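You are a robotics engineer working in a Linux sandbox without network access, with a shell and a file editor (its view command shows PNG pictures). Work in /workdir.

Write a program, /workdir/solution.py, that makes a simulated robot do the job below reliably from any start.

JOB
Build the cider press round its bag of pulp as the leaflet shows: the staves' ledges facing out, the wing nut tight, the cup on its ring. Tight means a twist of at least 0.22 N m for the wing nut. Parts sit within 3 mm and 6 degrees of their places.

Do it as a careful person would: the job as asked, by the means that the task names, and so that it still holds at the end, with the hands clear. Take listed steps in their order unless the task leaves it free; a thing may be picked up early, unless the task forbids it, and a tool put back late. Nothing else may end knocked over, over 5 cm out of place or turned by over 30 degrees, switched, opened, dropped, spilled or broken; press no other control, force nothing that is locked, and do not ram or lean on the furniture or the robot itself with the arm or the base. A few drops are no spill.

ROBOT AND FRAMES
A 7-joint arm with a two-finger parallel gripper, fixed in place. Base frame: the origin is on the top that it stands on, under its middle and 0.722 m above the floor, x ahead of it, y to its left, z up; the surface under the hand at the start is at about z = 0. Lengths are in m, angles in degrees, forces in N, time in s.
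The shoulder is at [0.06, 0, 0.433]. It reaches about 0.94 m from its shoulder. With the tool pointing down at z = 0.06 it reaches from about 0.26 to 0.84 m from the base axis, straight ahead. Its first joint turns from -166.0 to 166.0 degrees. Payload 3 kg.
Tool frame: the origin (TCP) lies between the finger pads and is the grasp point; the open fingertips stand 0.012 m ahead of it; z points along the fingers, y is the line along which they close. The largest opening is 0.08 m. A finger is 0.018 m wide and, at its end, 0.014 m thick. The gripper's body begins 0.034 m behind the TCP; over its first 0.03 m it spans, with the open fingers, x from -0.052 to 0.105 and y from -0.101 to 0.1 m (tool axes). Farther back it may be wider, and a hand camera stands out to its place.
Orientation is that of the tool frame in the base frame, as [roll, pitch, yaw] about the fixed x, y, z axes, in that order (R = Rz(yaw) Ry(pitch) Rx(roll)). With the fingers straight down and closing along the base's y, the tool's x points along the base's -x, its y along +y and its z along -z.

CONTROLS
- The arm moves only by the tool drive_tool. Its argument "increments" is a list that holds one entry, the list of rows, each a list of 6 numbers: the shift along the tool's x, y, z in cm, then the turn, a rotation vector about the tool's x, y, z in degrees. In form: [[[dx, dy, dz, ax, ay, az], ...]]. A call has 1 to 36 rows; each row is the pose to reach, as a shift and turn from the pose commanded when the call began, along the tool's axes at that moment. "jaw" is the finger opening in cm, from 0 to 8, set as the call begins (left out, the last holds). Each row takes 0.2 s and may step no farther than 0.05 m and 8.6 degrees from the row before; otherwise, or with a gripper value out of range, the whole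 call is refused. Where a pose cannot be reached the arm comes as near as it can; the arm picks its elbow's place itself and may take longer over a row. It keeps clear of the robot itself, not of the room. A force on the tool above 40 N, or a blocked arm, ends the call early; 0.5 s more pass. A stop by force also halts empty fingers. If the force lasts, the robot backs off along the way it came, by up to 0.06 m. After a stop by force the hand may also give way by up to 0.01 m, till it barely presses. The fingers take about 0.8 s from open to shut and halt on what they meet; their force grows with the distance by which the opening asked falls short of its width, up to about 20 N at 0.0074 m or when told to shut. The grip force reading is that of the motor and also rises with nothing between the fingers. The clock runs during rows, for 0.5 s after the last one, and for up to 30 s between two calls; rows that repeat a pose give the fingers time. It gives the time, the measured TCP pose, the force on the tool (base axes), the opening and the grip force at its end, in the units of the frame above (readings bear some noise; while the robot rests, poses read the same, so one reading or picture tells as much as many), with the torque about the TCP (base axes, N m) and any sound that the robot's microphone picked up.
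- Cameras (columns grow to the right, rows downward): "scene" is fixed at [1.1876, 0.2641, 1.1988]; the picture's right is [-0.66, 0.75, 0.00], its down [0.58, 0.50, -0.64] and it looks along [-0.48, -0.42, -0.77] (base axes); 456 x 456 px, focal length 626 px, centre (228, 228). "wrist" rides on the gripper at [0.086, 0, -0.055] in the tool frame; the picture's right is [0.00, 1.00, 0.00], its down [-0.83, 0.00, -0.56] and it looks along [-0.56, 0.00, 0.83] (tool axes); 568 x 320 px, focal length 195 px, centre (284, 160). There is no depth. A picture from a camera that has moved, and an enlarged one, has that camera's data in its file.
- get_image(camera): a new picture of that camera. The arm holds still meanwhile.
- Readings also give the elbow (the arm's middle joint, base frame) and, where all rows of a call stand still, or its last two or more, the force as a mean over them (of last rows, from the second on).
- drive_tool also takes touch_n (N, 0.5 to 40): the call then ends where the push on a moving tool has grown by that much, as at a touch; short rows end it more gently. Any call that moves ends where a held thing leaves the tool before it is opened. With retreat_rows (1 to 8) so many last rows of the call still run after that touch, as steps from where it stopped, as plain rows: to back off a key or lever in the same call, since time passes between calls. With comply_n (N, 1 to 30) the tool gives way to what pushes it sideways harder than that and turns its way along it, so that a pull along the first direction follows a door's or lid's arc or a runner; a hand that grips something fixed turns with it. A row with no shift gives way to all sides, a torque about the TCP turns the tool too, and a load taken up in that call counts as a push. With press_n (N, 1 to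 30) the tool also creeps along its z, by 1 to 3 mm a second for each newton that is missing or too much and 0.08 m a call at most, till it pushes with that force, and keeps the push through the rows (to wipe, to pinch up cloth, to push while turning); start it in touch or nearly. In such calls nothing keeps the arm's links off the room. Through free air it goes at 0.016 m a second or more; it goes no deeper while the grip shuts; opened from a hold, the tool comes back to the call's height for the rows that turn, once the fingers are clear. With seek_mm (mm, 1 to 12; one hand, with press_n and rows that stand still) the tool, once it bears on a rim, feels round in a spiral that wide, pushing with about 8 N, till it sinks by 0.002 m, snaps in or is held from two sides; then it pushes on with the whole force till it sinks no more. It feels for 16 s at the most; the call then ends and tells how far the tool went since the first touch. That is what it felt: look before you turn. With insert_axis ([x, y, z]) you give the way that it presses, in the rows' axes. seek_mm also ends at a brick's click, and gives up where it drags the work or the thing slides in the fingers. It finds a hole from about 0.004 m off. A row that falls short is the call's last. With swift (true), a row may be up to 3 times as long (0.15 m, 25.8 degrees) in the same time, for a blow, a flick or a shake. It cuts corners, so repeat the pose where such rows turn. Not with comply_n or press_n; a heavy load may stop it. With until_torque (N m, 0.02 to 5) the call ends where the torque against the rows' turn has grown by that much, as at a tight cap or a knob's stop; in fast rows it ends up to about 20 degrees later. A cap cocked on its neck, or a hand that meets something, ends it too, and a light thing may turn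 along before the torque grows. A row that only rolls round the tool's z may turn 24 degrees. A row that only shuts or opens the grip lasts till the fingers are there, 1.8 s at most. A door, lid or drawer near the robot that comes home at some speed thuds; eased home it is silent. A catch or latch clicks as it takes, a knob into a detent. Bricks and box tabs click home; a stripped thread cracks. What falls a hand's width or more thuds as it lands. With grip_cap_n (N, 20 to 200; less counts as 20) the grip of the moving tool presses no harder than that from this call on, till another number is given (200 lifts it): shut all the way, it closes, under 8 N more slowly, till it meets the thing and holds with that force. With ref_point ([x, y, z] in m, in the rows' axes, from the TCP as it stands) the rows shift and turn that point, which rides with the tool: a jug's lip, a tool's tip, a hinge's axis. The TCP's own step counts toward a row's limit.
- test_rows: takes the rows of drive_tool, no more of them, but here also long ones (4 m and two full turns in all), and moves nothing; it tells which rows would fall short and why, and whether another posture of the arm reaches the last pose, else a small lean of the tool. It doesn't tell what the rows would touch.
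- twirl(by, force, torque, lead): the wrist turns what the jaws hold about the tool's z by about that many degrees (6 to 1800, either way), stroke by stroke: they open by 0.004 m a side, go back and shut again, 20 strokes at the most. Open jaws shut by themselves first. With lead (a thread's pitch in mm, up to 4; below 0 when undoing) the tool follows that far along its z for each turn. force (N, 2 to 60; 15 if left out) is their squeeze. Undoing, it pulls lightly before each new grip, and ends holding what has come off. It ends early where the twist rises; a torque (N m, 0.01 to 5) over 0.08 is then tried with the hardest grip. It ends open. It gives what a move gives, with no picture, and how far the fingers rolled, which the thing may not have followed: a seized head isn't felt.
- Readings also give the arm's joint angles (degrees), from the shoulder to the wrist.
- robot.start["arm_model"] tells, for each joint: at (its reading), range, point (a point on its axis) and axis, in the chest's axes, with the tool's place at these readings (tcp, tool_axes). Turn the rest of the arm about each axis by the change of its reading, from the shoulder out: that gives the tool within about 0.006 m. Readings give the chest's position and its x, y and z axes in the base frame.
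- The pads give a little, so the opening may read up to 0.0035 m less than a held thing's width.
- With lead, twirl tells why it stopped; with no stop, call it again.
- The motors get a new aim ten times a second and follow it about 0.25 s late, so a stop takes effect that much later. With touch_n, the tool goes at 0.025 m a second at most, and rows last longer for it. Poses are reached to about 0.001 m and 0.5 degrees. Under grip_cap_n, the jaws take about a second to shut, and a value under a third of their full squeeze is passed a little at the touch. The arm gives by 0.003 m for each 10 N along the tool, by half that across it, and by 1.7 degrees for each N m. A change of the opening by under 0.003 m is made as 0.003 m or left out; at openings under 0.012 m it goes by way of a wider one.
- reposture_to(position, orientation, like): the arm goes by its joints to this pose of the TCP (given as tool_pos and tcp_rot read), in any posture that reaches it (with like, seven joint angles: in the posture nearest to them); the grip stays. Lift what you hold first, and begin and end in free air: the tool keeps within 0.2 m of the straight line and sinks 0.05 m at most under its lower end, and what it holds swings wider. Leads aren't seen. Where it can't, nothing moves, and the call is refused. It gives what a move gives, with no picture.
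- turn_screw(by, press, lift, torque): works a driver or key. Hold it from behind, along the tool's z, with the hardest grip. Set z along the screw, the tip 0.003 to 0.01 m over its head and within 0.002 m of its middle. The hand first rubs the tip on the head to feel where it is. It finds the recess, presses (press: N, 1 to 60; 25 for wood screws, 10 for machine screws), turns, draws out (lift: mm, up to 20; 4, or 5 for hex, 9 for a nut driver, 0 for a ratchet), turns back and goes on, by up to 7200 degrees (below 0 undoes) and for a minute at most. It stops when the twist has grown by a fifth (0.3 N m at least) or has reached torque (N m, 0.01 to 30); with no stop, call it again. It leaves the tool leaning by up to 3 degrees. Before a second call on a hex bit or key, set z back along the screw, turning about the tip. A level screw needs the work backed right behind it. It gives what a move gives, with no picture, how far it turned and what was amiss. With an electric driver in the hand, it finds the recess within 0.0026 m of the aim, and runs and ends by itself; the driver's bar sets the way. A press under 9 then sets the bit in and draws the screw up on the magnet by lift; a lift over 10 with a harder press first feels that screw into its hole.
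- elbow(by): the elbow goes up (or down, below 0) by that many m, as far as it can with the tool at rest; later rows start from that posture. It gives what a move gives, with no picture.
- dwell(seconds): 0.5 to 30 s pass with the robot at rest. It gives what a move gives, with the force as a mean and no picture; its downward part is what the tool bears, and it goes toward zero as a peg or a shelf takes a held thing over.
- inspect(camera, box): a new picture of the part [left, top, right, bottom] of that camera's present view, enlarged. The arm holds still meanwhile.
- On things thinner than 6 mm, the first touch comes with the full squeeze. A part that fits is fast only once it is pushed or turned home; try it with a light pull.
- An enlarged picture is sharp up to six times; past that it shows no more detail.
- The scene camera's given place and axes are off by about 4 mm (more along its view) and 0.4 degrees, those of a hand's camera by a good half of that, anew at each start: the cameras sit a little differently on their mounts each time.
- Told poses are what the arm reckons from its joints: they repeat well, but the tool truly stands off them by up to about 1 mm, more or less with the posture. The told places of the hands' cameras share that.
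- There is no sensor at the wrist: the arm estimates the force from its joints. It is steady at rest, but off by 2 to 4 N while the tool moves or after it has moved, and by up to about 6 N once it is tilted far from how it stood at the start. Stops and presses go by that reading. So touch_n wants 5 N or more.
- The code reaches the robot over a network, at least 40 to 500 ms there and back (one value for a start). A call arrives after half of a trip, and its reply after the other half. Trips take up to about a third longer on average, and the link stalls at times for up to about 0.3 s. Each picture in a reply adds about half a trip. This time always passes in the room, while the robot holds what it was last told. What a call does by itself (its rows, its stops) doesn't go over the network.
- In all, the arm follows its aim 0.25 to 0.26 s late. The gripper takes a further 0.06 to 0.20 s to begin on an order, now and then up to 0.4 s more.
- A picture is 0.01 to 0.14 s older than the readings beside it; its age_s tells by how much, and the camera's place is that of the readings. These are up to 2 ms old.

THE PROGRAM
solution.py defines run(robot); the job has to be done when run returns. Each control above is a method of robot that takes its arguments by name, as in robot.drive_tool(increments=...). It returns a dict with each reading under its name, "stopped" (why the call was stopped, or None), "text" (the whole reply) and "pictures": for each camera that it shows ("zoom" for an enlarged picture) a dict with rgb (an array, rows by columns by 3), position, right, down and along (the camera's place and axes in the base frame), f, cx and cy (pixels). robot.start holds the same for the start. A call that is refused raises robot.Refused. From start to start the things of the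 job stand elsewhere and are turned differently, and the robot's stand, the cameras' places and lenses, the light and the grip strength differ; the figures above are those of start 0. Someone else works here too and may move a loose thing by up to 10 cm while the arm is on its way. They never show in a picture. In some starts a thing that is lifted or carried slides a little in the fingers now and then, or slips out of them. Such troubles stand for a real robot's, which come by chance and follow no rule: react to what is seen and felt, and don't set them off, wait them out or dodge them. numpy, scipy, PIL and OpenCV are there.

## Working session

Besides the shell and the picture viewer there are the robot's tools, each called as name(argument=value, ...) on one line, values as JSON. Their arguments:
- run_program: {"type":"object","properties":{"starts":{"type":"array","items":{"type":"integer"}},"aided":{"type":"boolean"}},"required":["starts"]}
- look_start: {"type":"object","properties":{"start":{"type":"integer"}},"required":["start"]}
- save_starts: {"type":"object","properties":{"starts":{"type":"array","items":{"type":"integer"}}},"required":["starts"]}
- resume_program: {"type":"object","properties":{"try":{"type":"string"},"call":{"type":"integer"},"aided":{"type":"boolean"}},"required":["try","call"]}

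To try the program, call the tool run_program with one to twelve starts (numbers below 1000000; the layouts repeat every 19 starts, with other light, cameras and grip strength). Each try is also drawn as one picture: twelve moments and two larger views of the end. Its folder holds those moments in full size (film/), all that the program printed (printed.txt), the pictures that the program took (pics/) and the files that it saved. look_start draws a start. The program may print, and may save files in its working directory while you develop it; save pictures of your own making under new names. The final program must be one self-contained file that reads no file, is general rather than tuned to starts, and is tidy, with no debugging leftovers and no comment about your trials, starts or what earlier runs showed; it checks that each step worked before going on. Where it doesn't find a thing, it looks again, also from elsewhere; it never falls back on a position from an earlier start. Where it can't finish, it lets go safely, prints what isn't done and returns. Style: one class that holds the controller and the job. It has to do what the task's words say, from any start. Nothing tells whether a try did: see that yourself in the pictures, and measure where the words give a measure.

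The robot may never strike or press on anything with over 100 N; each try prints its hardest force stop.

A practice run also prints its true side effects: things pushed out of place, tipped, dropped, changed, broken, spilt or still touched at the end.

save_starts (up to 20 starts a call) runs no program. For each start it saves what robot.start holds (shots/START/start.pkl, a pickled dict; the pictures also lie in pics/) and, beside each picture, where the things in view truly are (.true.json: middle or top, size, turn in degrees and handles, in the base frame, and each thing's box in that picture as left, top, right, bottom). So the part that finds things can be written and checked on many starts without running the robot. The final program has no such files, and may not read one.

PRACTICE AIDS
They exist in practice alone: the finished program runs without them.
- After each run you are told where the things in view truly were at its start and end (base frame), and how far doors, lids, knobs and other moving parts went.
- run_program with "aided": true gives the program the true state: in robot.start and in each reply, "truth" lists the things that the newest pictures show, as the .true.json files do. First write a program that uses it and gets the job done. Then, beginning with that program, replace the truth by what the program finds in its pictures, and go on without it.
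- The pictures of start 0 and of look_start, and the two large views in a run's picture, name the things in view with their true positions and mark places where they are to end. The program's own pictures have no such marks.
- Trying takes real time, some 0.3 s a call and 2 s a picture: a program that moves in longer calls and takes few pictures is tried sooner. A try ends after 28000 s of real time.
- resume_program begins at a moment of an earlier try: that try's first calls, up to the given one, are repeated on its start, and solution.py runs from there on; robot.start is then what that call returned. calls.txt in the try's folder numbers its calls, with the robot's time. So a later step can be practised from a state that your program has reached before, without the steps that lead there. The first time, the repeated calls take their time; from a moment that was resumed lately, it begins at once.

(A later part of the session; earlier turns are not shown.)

```bash
cd /workdir; cat dev/p6_control.py
```

```text
# ---------------------------------------------------------------- the controller and the job

RUN_UP = np.array([1.5, 1.5, 5]) * MM
PITCH, STROKE, TIGHT = 1.6 * MM, (-80, 100), 0.45
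Mishap, Impasse = InterruptedError, LookupError


class CiderPress:
    """Drives the robot through the leaflet's steps."""

    def __init__(self, robot):
        self.robot = robot
        self.random = np.random.default_rng(0)
        self.limits = np.array(robot.start["arm_model"]["range"]).T
        self.mount = np.eye(4)
        self.things = [make_thing("pedestal", np.eye(4))]
        self.focal = robot.start["pictures"]["wrist"]["f"]
        self.caution, self.failed, self.shunned, self.tight = 1.0, [], [], False
        self.mat = self.stand = None
        self.held = self.hold = self.grip = None
        self.opening = robot.start["width"]
        self.note(robot.start)
        self.aim = self.above = self.tool

    # ------------------------------------------------------------ moving

    def note(self, reply):
        self.tool = pose(reply["tool_pos"], Rotation.from_euler("xyz", reply["tcp_rot"], degrees=True).as_matrix())
        self.joints = np.array(reply["joint angles"])
        self.force, self.torque = np.array(reply["ft_force"]), np.array(reply["ft_torque"])
        self.width = reply["width"]
        self.stopped = reply["stopped"]
        self.reply = reply
        log_stop(self)
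        if self.held and self.width < max(self.grip.width - 0.005, 0.3 * self.grip.width):
            part, self.held, self.aim = self.held, None, self.tool
            part.pose, part.lost = self.tool @ self.hold, True
            raise Mishap(f"the {part.name} slipped out of the fingers")

    def rows(self, poses):
        twists = [twist_between(np.eye(4), inverse(self.aim) @ p) for p in poses]
        return [[np.r_[100 * t[:3], np.degrees(t[3:])].round(4).tolist() for t in twists]]

    def move(self, *targets, stride=0.025, swing=7.0, rest=0, **options):
        """Moves the tool in straight lines. Only a move that feels its way (options) may be stopped."""
        poses = [self.aim]
        for target in targets:
            start = poses[-1]
            distance, degrees = gap(start, target)
            count = int(max(distance / stride, degrees / swing)) + 1
            poses += [twisted(start, twist_between(start, target) * (k + 1) / count) for k in range(count)]
        poses = poses[1:] + poses[-1:] * rest
        while poses:
            part, poses = poses[:36], poses[36:]
            self.note(self.robot.drive_tool(increments=self.rows(part), **options))
            distance, degrees = gap(self.tool, part[-1])
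            if self.stopped or distance > 0.008 or degrees > 4:
                self.aim = self.tool
                if options:
                    return
                self.shunned.append(poses[-1] if poses else part[-1])
                raise Mishap(f"the hand did not get where it was to go: {self.stopped}")
            self.aim = part[-1]

    def jaws(self, opening, **options):
        self.opening = min(opening, 0.08)
        self.move(self.aim, jaw=round(100 * self.opening, 3), **options)

    def travel(self, joints):
        """Takes the arm to that posture through free air."""
        clutter = self.clutter()
        route = self.route(self.joints, joints, clutter)
        if route is None:
            self.shunned.append(link_poses(joints)[7])
            raise Mishap("no free way for the arm")
        for posture in route:
            self.swing_to(posture)

    def swing_to(self, joints, splits=2):
        """Goes to the posture by the joints, in stages where the tool's path would bulge or sag."""
        places = link_poses(np.linspace(self.joints, joints, 9))[:, 7, :3, 3]
        bulge = np.linalg.norm(places - np.linspace(places[0], places[-1], 9), axis=1).max()
        if bulge > 0.14 or places[:, 2].min() < places[[0, -1], 2].min() - 0.03:
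            self.swing_to((self.joints + joints) / 2, splits)
            self.swing_to(joints, splits)
            return
        target = link_poses(joints)[7]
        angles, self.above = Rotation.from_matrix(target[:3, :3]).as_euler("xyz", degrees=True), None
        try:
            reply = self.robot.reposture_to(position=target[:3, 3].tolist(), orientation=angles.tolist(), like=joints.tolist())
        except self.robot.Refused:
            log("refused", self.joints, joints, splits)
            if splits:
                self.swing_to((self.joints + joints) / 2, splits - 1)
                self.swing_to(joints, splits - 1)
            else:
                self.move(*link_poses(np.linspace(self.joints, joints, 6))[1:, 7], stride=0.015, swing=5)
                self.above = self.aim
            return
        self.note(reply)
        log_swing(self, joints)
        arrived = not self.stopped and gap(self.tool, target)[0] < 0.01
        self.aim = self.above = target if arrived else self.tool
        if not arrived:
            self.shunned.append(target)
            raise Mishap(f"the arm was stopped on its way: {self.stopped}")

    # ------------------------------------------------------------ room for the arm and the hand

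    def others(self, *skipped):
        return [t for t in self.things if t is not self.held and not any(t is s for s in skipped)]

    def clutter(self, *skipped):
        return make_clutter(self.others(*skipped))

    def floor(self, points):
        """Height up to which the room under the points counts as taken."""
        return ground(self.mat, points, 0.004) if self.mat else np.full(points.shape[:-1], 0.29)

    def room(self, centres, sizes, clutter):
        """The least free space round a set of balls (..., ball, 3)."""
        above = centres[..., 2] - self.floor(centres)
        return (np.minimum(clutter.tree.query(centres, distance_upper_bound=0.15)[0], above) - sizes).min(-1)

    def arm_room(self, joints, clutter):
        """Free space round the arm's links, and between the hand and the arm."""
        frames = link_poses(joints)
        balls = arm_balls(frames)
        hand = np.einsum("nij,kj->nki", frames[:, 7, :3, :3], HAND_BALLS[:, :3]) + frames[:, None, 7, :3, 3]
        outer, sizes = np.concatenate([balls[:, 10:], hand], 1), np.r_[BALL_SIZE[10:], HAND_BALLS[:, 3]]
        column = np.clip(outer[..., 2:], 0.1, SHOULDER[2]) * Z + SHOULDER * (X + Y)
        girth = np.interp(outer[..., 2], (0.12, 0.2), (0.078, 0.06))
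        to_column = (np.linalg.norm(outer - column, axis=2) - girth - sizes).min(1)
        to_arm = np.linalg.norm(outer[:, :, None] - balls[:, None, :4], axis=3) - BALL_SIZE[:4] - sizes[:, None]
        to_wrist = np.linalg.norm(hand[:, :, None] - balls[:, None, 7:11], axis=3) - BALL_SIZE[7:11] - HAND_BALLS[:, 3:]
        to_itself = np.minimum(to_column, to_arm.min((1, 2))) - 0.014 * self.caution
        return np.minimum.reduce([self.room(balls, BALL_SIZE, clutter), to_itself, to_wrist.min((1, 2)) + 0.02])

    def air(self, tools, clutter):
        """Free space round the hand, and what it carries, at tool poses on its way."""
        balls = HAND_BALLS
        if self.held:
            points = carry(self.hold, self.held.shape.marks)
            balls = np.r_[balls, np.c_[points, np.full(len(points), 0.006)]]
        centres = np.einsum("nij,kj->nki", tools[:, :3, :3], balls[:, :3]) + tools[:, None, :3, 3]
        return self.room(centres, balls[:, 3], clutter)

    def hand_room(self, tool, opening, clutter, sweep=0):
        """Free space round the hand's true shape, up to 0.02 m. The fingertips may go near the ground."""
        hand = hand_shape(round(opening / MM), sweep)
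        corners = carry(tool, hand.corners)
        height = corners[:, 2] - self.floor(corners)
        least = min(0.02, np.where(hand.corners[:, 2] > 0, 8 * (height - 0.7 * MM), height).min())
        return least if least < 0 else clearance(hand, tool, clutter, least)

    def strain(self, joints):
        """How awkward postures are: near the joints' ends, stretched, or with the elbow aside."""
        spare = np.minimum(joints - self.limits[0], self.limits[1] - joints)
        return (np.sum(np.maximum(1 - spare / 25, 0) ** 2, -1) + np.maximum(1 - joints[..., 3] / 55, 0) ** 2 * 3
                + (np.maximum(joints[..., 3] - 152, 0) / 8) ** 2 + (joints[..., 2] / 110) ** 2 + (joints[..., 4] / 200) ** 2)

    def postures(self, *tools):
        """The rows of postures that take the tool through those poses, the easiest first."""
        joints = np.stack([solve_arm(tool, ROLLS).reshape(-1, 7) for tool in tools], 1)
        valid = ((joints > self.limits[0] + 4) & (joints < self.limits[1] - 4)).all((1, 2)) & (joints[..., 3] > 36).all(1)
        joints = joints[valid & (np.abs(np.diff(joints, axis=1)) < 50).all((1, 2))]
        return joints[np.argsort(self.strain(joints).max(1))]

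    def freedom(self, joints, clutter):
        """Free space round the arm, the hand and its load in each posture."""
        return np.minimum(self.air(link_poses(joints)[:, 7], clutter), self.arm_room(joints, clutter) + 0.012)

    def free_stretch(self, start, end, ends, clutter):
        """How far a line of postures keeps its height and its distance, or at least gains them near the route's ends."""
        joints = np.linspace(start, end, int(np.abs(end - start).max() / 2) + 3)
        places = link_poses(joints)[:, 7, :3, 3]
        gone = np.linalg.norm(places[:, None] - ends.places, axis=2)
        needed = np.minimum(0.022, (ends.freedom - 0.003 + 0.1 * gone).min(1))
        lowest = np.minimum(0.18, (ends.places[:, 2] - 0.01 + 0.3 * gone).min(1))
        blocked = np.flatnonzero((self.freedom(joints, clutter) < needed) | (places[:, 2] < lowest))
        return joints[max(blocked[0] - 3, 0)] if len(blocked) else end

    def raised(self, joints, height):
        """The posture most like that one with the tool higher up, and nearer to a handy reach."""
        tool = link_poses(joints)[7]
        out = (tool[:3, 3] - SHOULDER) * (X + Y)
        inward = np.clip(0.45 - np.linalg.norm(out), -height, height) * unit(out) / 2
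        options = np.r_[self.postures(pose(inward + height * Z) @ tool)[:, 0], [joints]]
        return options[np.argmin(np.abs(options - joints).max(1)[:-1] + 10 * self.strain(options[:-1])) if len(options) > 1 else 0]

    def route(self, start, end, clutter):
        """The postures by which to go to the end: by way of raised ones, or else as two trees of them find."""
        both = np.array([start, end])
        ends = Record(places=link_poses(both)[:, 7, :3, 3], freedom=self.freedom(both, clutter))
        trees = [[start]], [[end]]

        def grow(tree, aim):
            path = min(tree, key=lambda path: np.linalg.norm((path[-1] - aim) * JOINT_WEIGHTS))
            tree.append([*path, self.free_stretch(path[-1], aim, ends, clutter)])
            return tree[-1][-1]

        for attempt in range(400):
            side = attempt % 2
            if attempt < 7:
                aim = self.raised(both[side], 0.07 * ((attempt + 1) // 2)) if attempt else start
            else:
                near = trees[side][self.random.integers(len(trees[side]))][-1]
                toward = (both[1 - side] - near) * self.random.random((16, 7)) + self.random.normal(0, 30, (16, 7))
                aims = np.clip(near + toward * self.random.uniform(0.2, 1), self.limits[0] + 6, self.limits[1] - [6, 6, 6, 16, 6, 6, 6])
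                aim = aims[np.argmax(np.minimum(self.freedom(aims, clutter), 0.07))]
            aim = grow(trees[side], aim)
            if grow(trees[1 - side], aim) is aim:
                path, route = [*trees[0][-1], *trees[1][-1][-2::-1]], []
                while len(path) > 1:
                    path = path[next((k for k in range(len(path) - 1, 1, -1)
                                      if self.free_stretch(path[0], path[k], ends, clutter) is path[k]), 1):]
                    route.append(path[0])
                return route
        return None

    # ------------------------------------------------------------ looking

    def snap(self, points=None, margin=0.01):
        """A picture by the hand's camera, enlarged to the points, or to all above the fingers."""
        box_ = np.array([93, 0, 475, 215])
        if points is not None:
            camera = Record(pose=self.tool @ CAMERA @ self.mount, f=self.focal, centre=WRIST_SIZE / 2)
            pixels = project(camera, points)
            pad = margin * camera.f / np.linalg.norm(points - camera.pose[:3, 3], axis=1).min()
            low, high = np.clip([pixels.min(0) - pad, pixels.max(0) + pad], 0, WRIST_SIZE)
            half = WRIST_SIZE * np.clip(((high - low) / WRIST_SIZE).max(), 1 / 6, 1) / 2
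            middle = np.clip((low + high) / 2, half, WRIST_SIZE - half)
            box_ = np.r_[middle - half, middle + half]
        picture = self.robot.inspect(camera="wrist", box=np.round(box_).astype(int).tolist())["pictures"]["zoom"]
        view = make_view(picture, self.mount)
        self.aim = self.tool = view.tool = view.told @ inverse(CAMERA)
        view.blockers = [Record(shape=finger_shape(round(self.width / MM)), pose=view.tool)]
        return view

    def face(self, point, eyes, merit=None):
        """Takes the camera to the best of the eyes that it can reach, looking at the point."""
        clutter, options = self.clutter(), []
        for k, eye in enumerate(eyes):
            along = unit(point - eye)
            side = unit(np.cross(along, [0.6, 0.8, 0.01]))
            frame = pose(eye, np.c_[side, np.cross(along, side), along])
            tools = np.array([frame @ turn(Z, roll) @ inverse(SIGHT) for roll in range(0, 360, 30)])
            for tool in tools[self.air(tools, clutter) > 0.02]:
                joints = self.postures(tool)[:12, 0]
                if len(joints):
                    cost = self.strain(joints) + np.abs(joints - self.joints).max(1) / 70
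                    options.append((cost.min() - (0 if merit is None else merit[k]), joints[cost.argmin()]))
        for _, joints in sorted(options, key=lambda option: option[0])[:40]:
            if self.arm_room(joints[None], clutter)[0] > 0.02 and self.route(self.joints, joints, clutter):
                try:
                    self.travel(joints)
                    return True
                except Mishap as mishap:
                    print(f"Setback: {mishap}.")
        return False

    def survey_spots(self):
        """Points of the table to look at: those on or near the mat as the scene camera shows it."""
        spots = np.array([(x, y, 0) for x in np.arange(-0.3, 0.95, 0.2) for y in np.arange(-0.9, 0.95, 0.2)])
        reach = np.linalg.norm(spots[:, :2] - SHOULDER[:2], axis=1)
        spots = spots[(reach > 0.13) & (reach < 0.9)]
        scene = make_view(self.robot.start["pictures"]["scene"])
        cells = np.stack([*np.meshgrid(np.arange(-0.5, 1.2, 0.01), np.arange(-1.2, 1.2, 0.01)), np.zeros((240, 170))], -1)
        green = is_green(sample(scene, cells)) & in_frame(scene, cells) & (np.linalg.norm(cells, axis=2) < 1.1)
        green = cv2.morphologyEx(green.astype(np.uint8), cv2.MORPH_OPEN, np.ones((5, 5)))
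        if green.sum() > 1000:
            spots = spots[cKDTree(cells[green > 0]).query(spots)[0] < 0.19]
        return spots

    def survey(self, scatter=0.0):
        """Pictures of the whole table from above."""
        views, spots = [], [spot + self.random.normal(0, scatter, 3) * (X + Y) for spot in self.survey_spots()]
        while spots:
            here = (self.tool @ CAMERA)[:3, 3]
            spot = spots.pop(int(np.argmin([np.linalg.norm((s - here)[:2]) + 0.3 * np.radians(bearing(s - SHOULDER))
                                            for s in spots])))
            outward = unit((spot - SHOULDER) * (X + Y))
            aside = np.array([0, -0.1, 0.1, -0.2, 0.2, 0.3])
            if self.face(spot, [spot + 0.45 * Z + a * outward for a in aside], -6 * np.abs(aside)):
                views.append(self.snap())
        return views
```

```bash
cd /workdir; cat dev/p7_plan.py
```

```text
    # ------------------------------------------------------------ choosing grips

    def station(self, name, ways, grip, clutter, seated):
        """How the hand can serve a part at the end of one of its ways: come or go open, go or come loaded."""
        tool = ways[0][-1] @ grip.pose
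        if tool[2, 2] > -0.45 or not clears_part(name, grip):
            return None
        least, options = self.caution * (1.3 if seated else 2.5) * MM, []
        for play in (0.002, 0.004) if seated else (0.0035, 0.006, 0.01):
            opening = min(grip.width + 2 * play, 0.08)
            room = self.hand_room(tool, opening, clutter, 70)
            if room < least:
                break
            options.append((0.006 / room + (0.002 if seated else 0.006) / play, opening, room))
        if not options or not len(self.postures(tool)):
            return None
        cost, opening, room = min(options)
        cost += 2 * (1 + tool[2, 2]) + 2 * (seated and name == "stave" and grip.pose[0, 0] < 0)
        for rank, way in enumerate(ways):
            parts = [twisted(a, twist_between(a, b) * share) for a, b in zip(way, way[1:]) for share in (0, 0.4, 0.7, 0.9)]
            if any(self.hand_room(at @ grip.pose, grip.width, clutter) < least for at in parts):
                continue
            if name != "cup" and seated or self.lifts_clear(name, parts, way[-1], clutter):
                for back in (0.1, 0.06):
                    joints = self.reach(clutter, tool @ shift(z=-back), tool, *[at @ grip.pose for at in way[-2::-1]])
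                    if joints is not None:
                        cost += self.strain(joints).max() + 0.3 * rank + 5 * (0.1 - back)
                        return Record(way=way, opening=opening, room=room, back=back, joints=joints, cost=cost)
        return None

    def reach(self, clutter, *tools):
        """The easiest postures that take the tool through those poses, from the first in free air."""
        shunned = any(np.less(gap(tool, other), (0.02, 12)).all() for tool in tools for other in self.shunned)
        if not shunned and self.air(tools[0][None], clutter)[0] > 0.01 * self.caution - 0.014:
            joints = self.postures(*tools)
            for row in joints[:len(joints) * 3 // 4 + 1:len(joints) // 16 + 1]:
                if self.arm_room(row, clutter).min() > 0.01 * self.caution:
                    return row
        return None

    def lifts_clear(self, name, poses, rest, clutter):
        least = min(clearance(SHAPES[name], rest, clutter) - MM, 0.004)
        return all(clearance(SHAPES[name], at, clutter) >= least for at in poses)

    def ways_to(self, at, grip):
        """Ways by which a loose part can come down to that pose, or be lifted from it."""
        back = -(at @ grip.pose)[:3, 2] * (X + Y)
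        raised = [[shift(z=height) @ at, at] for height in (0.13, 0.07)]
        return raised + [[pose(0.1 * back + 0.09 * Z) @ at, pose(0.05 * back + 0.012 * Z) @ at, shift(z=0.008) @ at, at]]

    def served(self, name, site, grip, clutter):
        key = (site.pose @ grip.pose + 1).round(4).tobytes()
        if key not in site.stations:
            site.stations[key] = self.station(name, site.ways or self.ways_to(site.pose, grip), grip, clutter, bool(site.seat))
        return site.stations[key]

    def best_move(self, name, start, goals, clutter):
        """The best grip and ways to take a part from its start to one of the goals."""
        best, tried = None, 0
        for grip in grips_for(name):
            if best and (tried > 30 or grip.cost + 2 > best.cost):
                break
            if goals[0].seat and not grip.final or any(grip is other for other in self.failed):
                continue
            pick = self.served(name, start, grip, clutter)
            for goal in goals if pick else ():
                if best and grip.cost + pick.cost + 0.9 > best.cost:
                    break
                drop = self.served(name, goal, grip, clutter)
                if drop and (not best or grip.cost + pick.cost + drop.cost < best.cost):
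                    best = Record(grip=grip, pick=pick, drop=drop, goal=goal, cost=grip.cost + pick.cost + drop.cost)
            tried += bool(pick and best)
        return best

    def chain(self, name, start, levels, clutter):
        """The first of the moves that take a part through one site of each level, with the cost of the worst."""
        stages = levels[0]
        while stages:
            move = self.best_move(name, start, stages, clutter)
            if not move or len(levels) == 1:
                return move
            after = self.chain(name, move.goal, levels[1:], clutter)
            if after and after.pick.cost < 5:
                move.cost = max(move.cost, after.cost)
                return move
            stages = [stage for stage in stages if stage.stations is not move.goal.stations]
        return None

    def free_spot(self, thing, clutter):
        """A level, handy place with room all round, to set a part down and grip it anew."""
        spots = lattice(self.mat.pose @ shift(0, 0.07), 0.45, 0.3, 0.02).reshape(-1, 3)
        border = 0.1 if thing.name == "hoop" else 0.06
        spots = spots[ground(self.mat, spots, border) == ground(self.mat, spots, -border)]
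        spots[:, 2] = ground(self.mat, spots)
        room = np.minimum(cKDTree(clutter.marks[:2].T).query(spots[:, :2])[0], 0.15)
        reach = np.linalg.norm((spots - SHOULDER)[:, :2], axis=1)
        return spots[np.argmax(room - 3 * (reach - 0.52) ** 2 + self.random.normal(0, 0.004, len(spots)))]

    def stages(self, thing, seat, spot, attitude):
        """Sites for the part at that spot, at all turns."""
        rest, stations = resting(thing.shape, attitude), {}
        if thing.name in ROUND and abs(attitude[2, 2]) > 0.7:
            return [site(pose(spot) @ rest @ twin, stations=stations) for twin in seat.twins]
        return [site(pose(spot) @ turn(Z, yaw) @ rest) for yaw in range(0, 360, 30)]

    def seats(self, seat):
        """Sites for a part in its seat, each way round that it fits."""
        stand, stations = self.stand.pose, {}
        return [site(stand @ seat.pose @ twin, [[stand @ at @ twin for at in way] for way in seat.ways], seat, stations)
                for twin in seat.twins]

    def plan_drop(self, goal, seat):
        """How to put the part down as it lies in the fingers: at the goal if that can be done, else on a free spot."""
        part, clutter = self.held, self.clutter()
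        grip = Record(pose=inverse(self.hold), width=self.grip.width, clear=True)
        choices = [self.seats(seat) if goal.seat else [site(goal.pose)]] if goal else []
        for attitude in (UPRIGHT, squared(part.pose)) * 3:
            choices.append(self.stages(part, seat, self.free_spot(part, clutter), attitude))
        for sites, self.caution in product(choices, (1.0, 0.6, 0.3)):
            drops = [Record(**vars(drop), goal=place) for place in sites
                     for drop in [self.station(part.name, place.ways or self.ways_to(place.pose, grip), grip, clutter,
                                               bool(place.seat))] if drop]
            for drop in sorted(drops, key=lambda d: d.cost + np.abs(d.joints[-1] - self.joints).max() / 300)[:2]:
                if self.route(self.joints, drop.joints[-1], clutter):
                    return drop
        raise Impasse(f"there is nowhere to put the {part.name} down")

    def plan(self, things, seat, last=None):
        """The next move toward filling the seat, and the part that it is for.

        A part goes straight to the seat if it can, else by way of free spots, else it is first dragged clear.
        What the last move was meant to make possible is tried first.
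        """
        name, rounds = seat.name, [(things, caution, (0, 1, 1, 2)) for caution in (1.0, 0.6, 0.3)]
        if last and last.goal and not last.goal.seat:
            rounds = [([last.thing], caution, (0, 1, 1)[:2 * last.depth - 1]) for caution in (1.0, 0.6)] + rounds
        for parts, self.caution, depths in rounds:
            seats, clutter = self.seats(seat), self.clutter(*parts)
            easiest = min((grip.cost + drop.cost for grip in grips_for(name) if grip.final for goal in seats[:4]
                           for drop in [self.served(name, goal, grip, clutter)] if drop), default=None)
            if easiest is None:
                continue
            starts = [(thing, site(thing.pose), self.clutter(thing)) for thing in parts]
            options = []
            for depth, (thing, start, clutter) in product(depths, starts):
                spot, attitudes = self.free_spot(thing, clutter), [squared(thing.pose), UPRIGHT][2 - depth:]
                levels = [self.stages(thing, seat, spot, attitude) for attitude in attitudes]
                move = self.chain(name, start, [*levels, seats], clutter)
                if move:
                    move.thing, move.depth, move.cost = thing, depth, move.cost + 2.5 * depth
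                    options.append(move)
                    if move.cost < easiest + 5 + 2.5 * depth:
                        break
            if options:
                return min(options, key=lambda option: option.cost)
            for thing, _, clutter in starts if parts is things else ():
                move = self.plan_drag(thing, clutter)
                if move:
                    return move
        raise Impasse(f"there is no way to bring a {name} to its place")

    def cramp(self, name, at, clutter):
        """A rough measure of how much stands in the way of the plainest grips on a part at that pose."""
        grips = [grip for grip in grips_for(name) if at[2, :3] @ grip.pose[:3, 2] < -0.85]
        counts = [np.sum(gaps_to(hand_shape(round(grip.width / MM) + 8, 70), at @ grip.pose, clutter.marks) < 0.008)
                  for grip in grips[::len(grips) // 14 + 1]]
        return np.sqrt(min(counts)) + 40 * max(0.28 - np.linalg.norm((at[:3, 3] - SHOULDER)[:2]), 0)

    def slides(self, name, at, clutter):
        """The free ways for a part over the ground, as lists of motions, each with whether it turns."""
        middle, corners = carry(at, SHAPES[name].centre), SHAPES[name].corners
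        level = ground(self.mat, middle)
        for toward, speed, twist in product(range(0, 360, 30), (0.015, 0.005), (0,) if name in ROUND else (0, -12, 12)):
            motions = []
            for k in range(9 if twist or speed > 0.01 else 0):
                motion = pose(middle + k * speed * heading(toward)) @ turn(Z, k * twist) @ pose(-middle)
                if (ground(self.mat, carry(motion, middle), -0.01) < level * (k > 0)
                        or ground(self.mat, carry(motion @ at, corners)).max() > ground(self.mat, carry(at, corners)).max()
                        or not self.lifts_clear(name, [motion @ at], at, clutter)):
                    break
                motions.append(motion)
            yield motions, bool(twist)

    def drags(self, name, at, clutter):
        """The drags that the arm can make, each with the best hold for it."""
        holds = []
        for tool, opening, firm in presses(name, at, int(1000 / self.caution ** 2), self.random):
            room = self.hand_room(tool, opening, clutter, 70)
            joints = self.reach(clutter, tool @ shift(z=-0.08), tool) if room > 0.004 * self.caution and len(holds) < 150 else None
            if joints is not None:
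                holds.append((0.01 / room + self.strain(joints).max() + 3 * (1 + tool[2, 2]) - firm, tool, opening, firm))
        holds.sort(key=lambda hold: hold[0])
        for motions, turns in self.slides(name, at, clutter):
            done = 1
            for _, tool, opening, _ in [hold for hold in holds if hold[3] or not turns][:25]:
                tools = list(takewhile(lambda t: self.hand_room(t, opening, clutter, 70) > 0.004 * self.caution,
                                       (motion @ tool for motion in motions)))
                joints = None
                while len(tools) > done and joints is None:
                    joints = self.reach(clutter, tool @ shift(z=-0.08), tool, tools[len(tools) // 2], tools[-1])
                    tools = tools[:-2] if joints is None else tools
                for k in range(done, len(tools)):
                    yield Record(goal=None, tools=tools[:k + 1], opening=opening, end=motions[k] @ at, joints=joints)
                done = max(done, len(tools))
                if done >= len(motions):
                    break

    def plan_drag(self, thing, clutter):
        """The first of the drags that bring a cramped part to where it can be gripped."""
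        name, untried = thing.name, [(0, thing.pose, None)]
        for _ in range(5):
            if not untried:
                break
            _, at, first = untried.pop(0)
            options = [(self.cramp(name, drag.end, clutter) + 0.2 * len(drag.tools)
                        + on_brink(make_thing(name, drag.end), self.mat), drag.end, first or drag)
                       for drag in self.drags(name, at, clutter)]
            for _, end, drag in sorted(options, key=lambda option: option[0])[:25]:
                picks = (self.served(name, site(end), grip, clutter) for grip in grips_for(name)[::3])
                if any(pick and pick.cost < 4 / self.caution for pick in picks):
                    drag.thing = thing
                    return drag
            untried = sorted([option for option in untried + options if np.greater(gap(option[1], at), (0.025, 20)).any()],
                             key=lambda option: option[0])
        return None
```

```bash
cd /workdir; cat dev/p8_job.py
```

```text
    # ------------------------------------------------------------ finding and measuring

    def calibrate(self, things, spreads, views, reaches):
        """Fits the things together with the place of the camera on its mount."""
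        for reach in reaches:
            error = settle_poses(things, spreads, views, self.others(*things), reach * MM, leeway(3, 3, 0.3, 0.3), JITTER)
            self.mount = self.mount @ twisted(np.eye(4), error)
            for view in views:
                view.pose = view.told @ self.mount

    def find_mat(self, views):
        guess = guess_mat(views)
        mats = [make_thing("mat", guess @ turn(Z, yaw)) for yaw in (0, 180)]
        for mat in mats:
            search_pose(mat, views, self.things, leeway(8, 0, 0, 1), self.random)
            for reach in (0.012, 0.007):
                settle_poses([mat], [leeway(6, 0, 0, 1)], views, self.things, reach, view_spread=leeway(2, 2, 0.2, 0.2))
        self.mat = max(mats, key=lambda mat: edge_support(mat, views, self.things)[0])
        self.things.append(self.mat)
        self.calibrate([self.mat], [leeway(4, 0, 0, 0.5)], views, (8, 5, 3))
        log("mat", self.mat.pose[:3, 3], bearing(self.mat.pose[:3, 0]), edge_support(self.mat, views, self.others(self.mat)), twist_between(np.eye(4), self.mount))

    def views_round(self, points, bearings, margin=0.01, distance=0.38):
        """Pictures of the points from several sides."""
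        centre, views = points.mean(0), []
        for side in bearings:
            eyes = [centre + distance * unit(heading(side + aside) * slope + Z)
                    for slope in (0.6, 0.4) for aside in (0, -25, 25)]
            if self.face(centre, eyes, [0, -0.3, -0.3, -0.3, -0.6, -0.6]):
                views.append(self.snap(points, margin))
        return views

    def table_cells(self):
        return lattice(self.mat.pose @ shift(0, 0.12), 0.66, 0.38, CELL)

    def take_stock(self):
        """Finds the mat, the stand and the parts, and calibrates the hand's camera on them."""
        self.move(shift(z=max(0, 0.38 - self.tool[2, 3])) @ self.aim)
        views = self.survey()
        self.find_mat(views)
        for attempt in range(3):
            counts = {name: count - sum(t.name == name for t in self.things) for name, (count, _) in PARTS.items()}
            wanted = {name: count for name, count in counts.items() if count}
            if wanted:
                views = self.survey(0.04) if attempt else views
                self.things += find_parts(wanted, views, self.table_cells(), self.things, self.mat, self.random)
        self.stand = next((t for t in self.things if t.name == "stand"), None)
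        if not self.stand:
            raise Impasse("the stand was not found")
        near = self.views_round(carry(self.stand.pose, TRAY[:-1]), (0, 90, 180, 270))
        self.calibrate([self.mat, self.stand], [leeway(2, 0, 0, 0.2), leeway(3, 2, 1, 1)], views + near, (5, 3, 2, 1.5))
        self.stand.lost = edge_support(self.stand, near, self.others(self.stand))[0] < LIKELY
        log("stand", show(self.stand.pose), edge_support(self.stand, near, self.others(self.stand)), twist_between(np.eye(4), self.mount))
        for thing in self.loose():
            grounded(refit(thing, views, self.things, leeway(1.5, 1, 1, 2), self.random), self.mat)
        for thing in self.loose():
            self.tell_ends(thing)

    def tell_ends(self, thing):
        """Looks at a lying stave from its sides, to tell its tongue from its foot."""
        if thing.name == "stave" and abs(thing.pose[2, 2]) < 0.7:
            along = bearing(thing.pose[:3, 2])
            views = self.views_round(corners_of(thing), (along + 90, along - 90), distance=0.27)
            if views:
                self.confirm(thing, views, 1.0)

    def loose(self):
        return [t for t in self.others() if t.name in PARTS and t is not self.stand and not t.seat]

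    def confirm(self, thing, views=None, bias=1.3, within=0.012):
        """Measures a loose part, by default from where the hand is, and notes if it is not there."""
        views = views or [self.snap(corners_of(thing), 0.02)]
        fit = examine(thing, views, self.others(thing), self.mat, self.random, bias)
        log("  confirm", thing.name, show(fit.pose), "moved", gap(thing.pose, fit.pose), "support", fit.support, fit.evidence)
        log_view("confirm", views[-1], [fit], self.others(thing))
        last, evidence = edge_support(fit, views[-1:], self.others(thing))
        thing.lost = (fit.support < LIKELY or last < 0.25 and evidence > 20 or sinking(fit, self.mat) > 0.003
                      or np.linalg.norm(middle_of(fit) - middle_of(thing)) > within)
        thing.pose = thing.pose if thing.lost else fit.pose

    def look_round(self, *skipped):
        """Checks in one wide picture that the loose parts near the hand are where they were."""
        view = self.snap()
        for thing in self.loose():
            near = np.linalg.norm(middle_of(thing) - self.tool[:3, 3]) < 0.3
            if near and not any(thing is t for t in skipped) and in_frame(view, corners_of(thing)).all():
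                fit = refit(make_thing(thing.name, thing.pose), [view], self.others(thing), leeway(1.5, 0.3, 0.3, 2), self.random)
                log("    round", thing.name, thing.pose[:3, 3], gap(thing.pose, fit.pose), fit.support, fit.evidence)
                thing.lost = fit.evidence > 20 and fit.support < 0.15
                thing.pose = grounded(fit, self.mat).pose if fit.evidence > 20 and fit.support > SURE else thing.pose

    def put(self, thing, at):
        """Notes where a thing is; what sits on the stand goes with it."""
        for rider in self.things:
            if rider.seat and thing is self.stand:
                rider.pose = at @ inverse(thing.pose) @ rider.pose
        thing.pose = at

    def occupant(self, seat):
        return next((t for t in self.things if t.seat is seat), None)

    def note_seat(self, part):
        """Notes in which seat, if in any, the part now sits as it should."""
        part.seat = None
        for seat in LEAFLET:
            if seat.name == part.name and not part.lost and not self.occupant(seat):
                part.seat = seat if np.less(misfit(self.stand.pose, seat, part.pose), (0.0025, 5)).all() else part.seat

    def look_near(self, thing, known):
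        """Looks from four sides for a thing: where it was, in its seats, and on the ground all round."""
        centre = pose(middle_of(thing) * (X + Y))
        points, guesses = carry(centre, lathe((130, 20), sides=8) * MM), [thing.pose]
        if gap(centre, self.stand.pose)[0] < 0.2:
            points = np.r_[points, carry(self.stand.pose, TRAY)]
            guesses += [self.stand.pose @ seat.pose for seat in LEAFLET if seat.name == thing.name and not self.occupant(seat)]
        views = self.views_round(points, range(45, 360, 90), thing.shape.radius / 2, 0.42)
        found = find_parts({thing.name: 1}, views, lattice(centre, 0.18, 0.18, CELL), known, self.mat, self.random)
        fits = [examine(make_thing(thing.name, guess), views, known, self.mat, self.random) for guess in guesses]
        log("  search near", thing.name, len(views), [(show(t.pose), t.support) for t in found], [t.support for t in fits])
        found = best_apart(found + [t for t in fits if not any(overlap(t, other) for other in known)], 1, LIKELY)
        log_views("search", views, found, known)
        return found

    def look_everywhere(self, name, known):
        for _ in range(2):
            views = self.survey(0.04)
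            found = find_parts({name: 1}, views, self.table_cells(), known, self.mat, self.random)
            log("  search all", name, len(views), [(show(t.pose), t.support) for t in found])
            if found:
                return found
        raise Impasse(f"a {name} is not to be found")

    def find_again(self, thing):
        """Looks for a lost thing round where it was, and then over the whole table."""
        known = [t for t in self.others(thing) if not t.lost and not (t.seat and thing is self.stand)]
        thing.seat = None
        self.put(thing, (self.look_near(thing, known) or self.look_everywhere(thing.name, known))[0].pose)
        thing.lost = False
        self.tell_ends(thing)
        self.note_seat(thing)

    def measure_stand(self, across=1.0):
        """Fits the stand, with all that is on it, to a picture from the arm's present posture."""
        view = self.snap(carry(self.stand.pose, TRAY) if self.tool[2, 3] > 0.15 else corners_of(self.stand))
        for wide in (across, 4):
            fit = refit(make_thing("stand", self.stand.pose), [view], [t for t in self.things if t is not self.stand],
                        leeway(wide, 0.7, 0.15, wide / 3), self.random)
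            log("  stand moved", 1000 * twist_between(self.stand.pose, fit.pose), "support", fit.support, fit.evidence)
            log_view("stand", view, [fit], self.others(self.stand))
            if fit.evidence < 25:
                return
            if fit.support > 0.3:
                self.put(self.stand, fit.pose)
                return
        self.stand.lost = True
        raise Mishap("the stand was not where it had been")

    def measure_held(self):
        """Measures how the part lies in the fingers; it must not have slid since this was last known."""
        part, before = self.held, self.hold
        part.pose = self.tool @ before
        view, fits = self.snap(corners_of(part)), []
        for slide in (1.2, 4, 9, 9):
            at = view.tool @ before
            spread = leeway_in_hand(view.tool, at[:3, 3], slide, 1.5 * slide)
            fits.append(refit(make_thing(part.name, at), [view], self.others(), spread, self.random))
            if fits[-1].support > SURE:
                break
        fit = max(fits, key=lambda t: t.support + 0.05 * (t is fits[0]))
        log("  held", part.name, "change", 1000 * twist_between(inverse(self.hold), inverse(fit.pose) @ view.tool), "support", [t.support for t in fits], fit.evidence, self.width)
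        log_view("held", view, [fit], self.others())
        part.pose, self.hold = fit.pose, inverse(view.tool) @ fit.pose
        if np.greater(gap(inverse(before), inverse(self.hold)), (0.003, 4)).any():
            raise Mishap(f"the {part.name} slid in the fingers")

    # ------------------------------------------------------------ taking and putting

    def feel(self, target, stride=0.001, force=6):
        """Moves gently toward the target till something is touched; how far short of it the tool stopped."""
        self.move(target, stride=stride, touch_n=force)
        log("  feel", self.stopped, "short", 1000 * (self.tool[:3, 3] - target[:3, 3]), "force", self.force)
        return gap(self.tool, target)[0]

    def approach(self, thing, tool, opening, joints):
        """Brings the hand close to a pose at a loose part; that pose, as the part is then seen to lie."""
        planned = thing.pose
        self.jaws(opening)
        self.travel(joints)
        self.look_round(thing)
        views = []
        for back, within in ((0.04, 0.012), (0.02, 0.004)):
            views.append(self.snap(corners_of(thing), 0.02))
            self.confirm(thing, views, within=within)
            if any(t.lost for t in self.things) or gap(planned, thing.pose)[1] > 20:
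                raise Mishap("a part was not where it had been")
            target = thing.pose @ inverse(planned) @ tool
            if self.hand_room(target, opening, self.clutter(thing), 70) < 0.5 * MM:
                raise Mishap(f"the hand has too little room at a {thing.name}")
            self.above = target @ shift(z=-gap(self.above, target)[0])
            self.move(*[self.above] * (back > 0.03), target @ shift(z=-back), stride=0.015)
        return target

    def take(self, move):
        """Grips a part and lifts it."""
        thing, planned = move.thing, move.thing.pose
        tool = self.approach(thing, planned @ move.grip.pose, move.pick.opening, move.pick.joints[0])
        thing.lost = True
        if self.feel(tool, 0.002, 8) > 0.003:
            raise Mishap(f"the fingers met something on their way to a {thing.name}")
        self.jaws(0)
        log("  gripped", self.width, move.grip.width, self.reply["grip_force"], self.force)
        if abs(self.width - move.grip.width + MM) > min(0.0035, 0.5 * move.grip.width):
            self.jaws(move.pick.opening)
            raise Mishap(f"the fingers did not close on a {thing.name} as they should")
        self.held, self.grip, self.hold = thing, move.grip, inverse(self.tool) @ thing.pose
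        lift = [thing.pose @ inverse(planned) @ at @ inverse(self.hold) for at in move.pick.way[-2::-1]]
        thing.lost, self.above = False, lift[-1]
        self.move(*lift, stride=0.015)
        self.measure_held()

    def drag(self, move):
        """Drags a part over the ground with the fingertips pressed on its top."""
        thing = move.thing
        start = self.approach(thing, move.tools[0], move.opening, move.joints[0])
        thing.lost = True
        if self.feel(shift(z=-0.005) @ start, 0.002) > 0.012 or not self.stopped:
            raise Mishap(f"the fingers did not come to rest on a {thing.name}")
        tools = [self.aim @ inverse(move.tools[0]) @ tool for tool in move.tools]
        thing.pose, self.above = tools[-1] @ inverse(tools[0]) @ thing.pose, tools[-1] @ shift(z=-0.08)
        self.move(*tools[1:], stride=0.004, swing=3, press_n=10)
        log("  dragged", self.stopped, self.force)
        self.move(shift(z=0.006) @ self.aim, self.above)
        self.confirm(thing)

    def release(self, drop):
        """Lets go of the part and draws the hand back."""
        part, self.held = self.held, None
        part.pose, self.above = self.tool @ self.hold, self.aim @ shift(z=-drop.back)
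        self.jaws(drop.opening)
        self.move(self.aim @ shift(z=-0.03), stride=0.006)
        self.move(self.above)

    def set_down(self, drop):
        """Stands the held part on a free spot."""
        part, way = self.held, drop.way
        self.move(*[at @ inverse(self.hold) for at in [*way[:-1], shift(z=0.02) @ way[-1]][:len(way)]], stride=0.015)
        self.feel(shift(z=0.004) @ way[-1] @ inverse(self.hold), 0.004, 8)
        self.feel(shift(z=-0.004) @ way[-1] @ inverse(self.hold), force=5)
        self.release(drop)
        self.confirm(part)

    def over(self, place):
        """The tool's pose that has the held part at a pose in the stand's frame."""
        return self.stand.pose @ place @ inverse(self.hold)

    def line_up(self, place):
        """Brings the held part to a pose in the stand's frame, by what the camera sees of both."""
        for attempt in range(5):
            self.move(pose(RUN_UP) @ self.over(place), stride=0.012)
            self.move(self.over(place), stride=0.003, rest=1)
            self.measure_held()
            self.measure_stand()
            error = twist_between(self.stand.pose @ place, self.held.pose)
            log("  line up", 1000 * error[:3], np.degrees(error[3:]))
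            if np.linalg.norm(error[:2]) < (0.5 + 0.1 * attempt) * MM and np.linalg.norm(error[3:]) < np.radians(1):
                return

    def insert(self, way):
        """Takes the held part down the way, given in the stand's frame, till it is felt to be home."""
        for attempt in range(5):
            self.line_up(pose(0.5 * MM * heading(120 * attempt) * (attempt > 1)) @ way[0])
            for place in way[1:-1]:
                self.feel(self.over(place), 0.003, 8)
            home = self.over(way[-1])
            self.feel(pose((self.aim - home)[:3, 3] * (X + Y) * (len(way) < 3) - 0.004 * Z) @ home, force=8)
            log("  seated?", 1000 * (self.tool[:3, 3] - home[:3, 3]))
            if gap(self.tool, home)[0] < 0.003 or self.tool[2, 3] < home[2, 3]:
                return
            self.move(*map(self.over, way[-2::-1]), stride=0.005)
        raise Mishap(f"the {self.held.name} would not go home")

    def rolls(self, degrees, lead=0.0):
        """Poses that roll the tool about its own axis, and advance it by the lead for each turn."""
        return [self.aim @ shift(z=lead * a / 360) @ turn(Z, a) for a in np.linspace(0, degrees, 4)[1:]]

    def start_nut(self, way):
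        """Sets the nut on the spindle with the wrist wound back, and turns it into the thread."""
        self.move(*self.rolls(STROKE[0] - 90 - self.joints[6]), swing=8)
        self.above, yaw = self.aim, bearing((inverse(self.stand.pose) @ self.aim @ self.hold)[:3, 0])
        self.insert([pose(place[:3, 3]) @ turn(Z, yaw) for place in way])
        self.wind()

    def wind(self):
        """Turns the gripped nut on to the end of the wrist's stroke; whether it is felt to be tight.

        The twist reads roughly, so it has to pass TIGHT at rest twice, with a small turn between.
        """
        probes = felt = 0
        while felt < 2 and self.joints[6] < STROKE[1] + (12 if probes else -5):
            if probes:
                self.move(*self.rolls(3, PITCH))
            else:
                self.move(*self.rolls(min(45, STROKE[1] - self.joints[6]), PITCH), swing=3.1, until_torque=TIGHT)
            log("    turned", bool(self.stopped), self.force, self.torque, self.joints[6], self.width)
            felt = felt + 1 if self.torque[2] > TIGHT else 0
            probes = 3 if self.stopped or felt else max(probes - 1, 0)
        return felt == 2

    def hover(self, tool, clutter):
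        """Takes the hand to the axis of that pose, unless it is there, at any roll."""
        if np.linalg.norm((inverse(tool) @ self.aim)[:2, 3]) > 0.01 or angle(tool[:3, 2], self.aim[:3, 2]) > 5:
            rows = [self.reach(clutter, tool @ shift(z=-0.06) @ turn(Z, a), tool @ turn(Z, a)) for a in range(0, 360, 30)]
            rows = [row for row in rows if row is not None]
            if not rows:
                raise Impasse("the wing nut is out of reach")
            self.travel(min(rows, key=lambda row: self.strain(row).max())[0])

    def tighten(self, nut):
        """Turns the nut down by its hub, half a turn at a time, till it bears on the disc and is tight."""
        grip = next(grip for grip in grips_for(nut.name) if grip.final)
        self.hover(nut.pose @ grip.pose, self.clutter(nut))
        for _ in range(24):
            self.move(*self.rolls(STROKE[0] - self.joints[6]), swing=8)
            self.above = self.aim
            self.check_seat(nut, [make_thing(nut.name, nut.pose @ turn(Z, lag)) for lag in (0, 15, 30, 45)], 6)
            tool = min((nut.pose @ turn(Z, a) @ grip.pose for a in (0, 180)), key=lambda t: gap(t, self.aim)[1])
            self.jaws(0.04)
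            self.move(tool @ shift(z=-0.03), tool @ shift(z=-0.008), stride=0.008)
            if self.feel(tool, 0.003, 8) > 0.003:
                raise Mishap("the fingers met something on their way to the wing nut")
            self.jaws(0)
            self.tight = abs(self.width - grip.width) < 0.004 and self.wind()
            nut.pose = self.aim @ inverse(tool) @ nut.pose
            self.jaws(0.04)
            self.move(self.aim @ shift(z=-0.03), stride=0.008)
            if self.tight:
                return
        raise Impasse("the wing nut does not come tight")

    def check_seat(self, part, guesses, yaw=2):
        """Measures the part where it was put; it has to sit as it should."""
        self.measure_stand()
        view = self.snap(corners_of(part))
        fits = [refit(t, [view], self.others(part), leeway(1.5, 1, 0.7, yaw), self.random) for t in guesses]
        fit = max(fits, key=lambda t: t.support * (1.5 if t is fits[0] else 1))
        log_view("seat", view, [fit], self.others(part))
        part.pose, part.lost = fit.pose, fit.support < 0.3 and fit.evidence > 10
        self.note_seat(part)
        log("  in seat", show(inverse(self.stand.pose) @ fit.pose), part.seat and misfit(self.stand.pose, part.seat, fit.pose), [t.support for t in fits], fit.evidence)
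        if not part.seat:
            part.lost = True
            raise Mishap(f"a {part.name} does not sit as it should")

    def deliver(self, goal, seat):
        """Puts the held part in its seat or, if that is not the goal or can't be done now, on a free spot."""
        part = self.held
        drop = self.plan_drop(goal, seat)
        log("  drop", "seat" if drop.goal.seat else "stage", "caution", self.caution, "room", drop.room, drop.joints[1].round())
        self.travel(drop.joints[-1])
        self.measure_held()
        if not drop.goal.seat:
            self.set_down(drop)
            return
        way = [inverse(self.stand.pose) @ at for at in drop.way]
        self.measure_stand(1.5)
        self.move(self.over(way[0]))
        self.start_nut(way[1:]) if seat.name == "wing nut" else self.insert(way[1:])
        self.release(drop)
        self.check_seat(part, likenesses(make_thing(part.name, part.pose)))

    # ------------------------------------------------------------ the job

    def draw_back(self):
        """Takes the hand back into free air."""
        if self.held:
            self.jaws(0)
        if self.above is not None and gap(self.aim, self.above)[0] > 0.002:
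            self.move(self.above, stride=0.01, touch_n=15)

    def recover(self):
        """Draws the hand back and finds again whatever was lost from sight or from the fingers."""
        self.draw_back()
        for thing in self.others():
            if thing.lost:
                self.find_again(thing)

    def candidates(self, name, last):
        """The loose parts of that name: the one last moved, then those farthest from the robot."""
        if not any(t.name == name for t in self.loose()):
            self.things += self.look_everywhere(name, self.others())
            self.tell_ends(self.things[-1])
        return sorted((t for t in self.loose() if t.name == name),
                      key=lambda t: (not (last and t is last.thing), -np.linalg.norm(t.pose[:2, 3])))

    def fill(self, seat):
        """Brings a part to that seat, in as many moves and attempts as it takes."""
        move, self.failed, self.shunned, setbacks = None, [], [], 0
        for _ in range(24):
            try:
                self.recover()
                if not self.held and not self.occupant(seat):
                    move, setbacks = self.plan(self.candidates(seat.name, move), seat, move), 0
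                    log_move(self, move, seat)
                    self.take(move) if move.goal else self.drag(move)
                if self.held:
                    self.deliver(move.goal if setbacks < 4 else None, seat)
                if self.occupant(seat) and seat.name == "wing nut" and not self.tight:
                    self.tighten(self.occupant(seat))
                if self.occupant(seat):
                    return
            except Mishap as mishap:
                print(f"Setback: {mishap}.")
                setbacks += 1
                if move and move.goal and not self.held and not move.thing.lost:
                    self.failed.append(move.grip)
        raise Impasse(f"no {seat.name} could be brought to its place")

    def inspect_press(self):
        """Measures the stand and all parts on it from four sides, and notes those that do not sit as they should."""
        views = self.views_round(carry(self.stand.pose, np.r_[TRAY, [(0.145, 0, 0.02)]]), range(0, 360, 90), distance=0.3)
        stand = refit(make_thing("stand", self.stand.pose), views, self.others(self.stand), leeway(1.5, 1, 0.2, 0.5), self.random)
        self.put(self.stand, stand.pose)
        for part in [t for t in self.things if t.seat]:
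            fit = refit(make_thing(part.name, part.pose), views, self.others(part), leeway(1.5, 1, 0.7, 2), self.random)
            log("  final", part.name, show(inverse(self.stand.pose) @ fit.pose), misfit(self.stand.pose, part.seat, fit.pose), fit.support, fit.evidence)
            if fit.evidence > 40 and (fit.support < 0.15 or np.greater(misfit(self.stand.pose, part.seat, fit.pose), (0.003, 6)).any()):
                part.pose, part.seat, part.lost = fit.pose, None, True
        log_views("final", views, [t for t in self.things if t.seat], self.things)

    def build(self):
        self.take_stock()
        for seat in LEAFLET:
            self.fill(seat)
            log_state(self)
            log_truth(self, "block") if seat.name in ("block", "disc", "wing nut") else None
        self.inspect_press()
        self.fill(LEAFLET[-1])

    def let_go(self):
        """Sets down what is still in the fingers, on a free spot or else right under them, and draws back."""
        for attempt in range(4):
            try:
                self.draw_back()
                if self.held and attempt < 2:
                    self.deliver(None, next(seat for seat in LEAFLET if seat.name == self.held.name))
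                elif self.held:
                    self.feel(shift(z=-self.aim[2, 3]) @ self.aim, 0.005)
                    self.release(Record(back=0.08, opening=self.width + 0.012))
                return
            except (Mishap, Impasse, self.robot.Refused) as reason:
                print(f"Setback: {reason}.")

    def work(self):
        """Does the job, ends with the hand empty and clear, and tells what is not done."""
        try:
            self.build()
        except (Mishap, Impasse, self.robot.Refused) as reason:
            print(f"Stopped: {reason}.")
        self.let_go()
        missing = [f"{seat.name} not in its place" for seat in LEAFLET if not self.occupant(seat)]
        missing += ["wing nut not tight"] * (not self.tight)
        print("Not done: " + ", ".join(missing) + "." if missing else "The press is built and its wing nut is tight.")
        log_state(self)
        log_truth(self)


def run(robot):
    CiderPress(robot).work()
```

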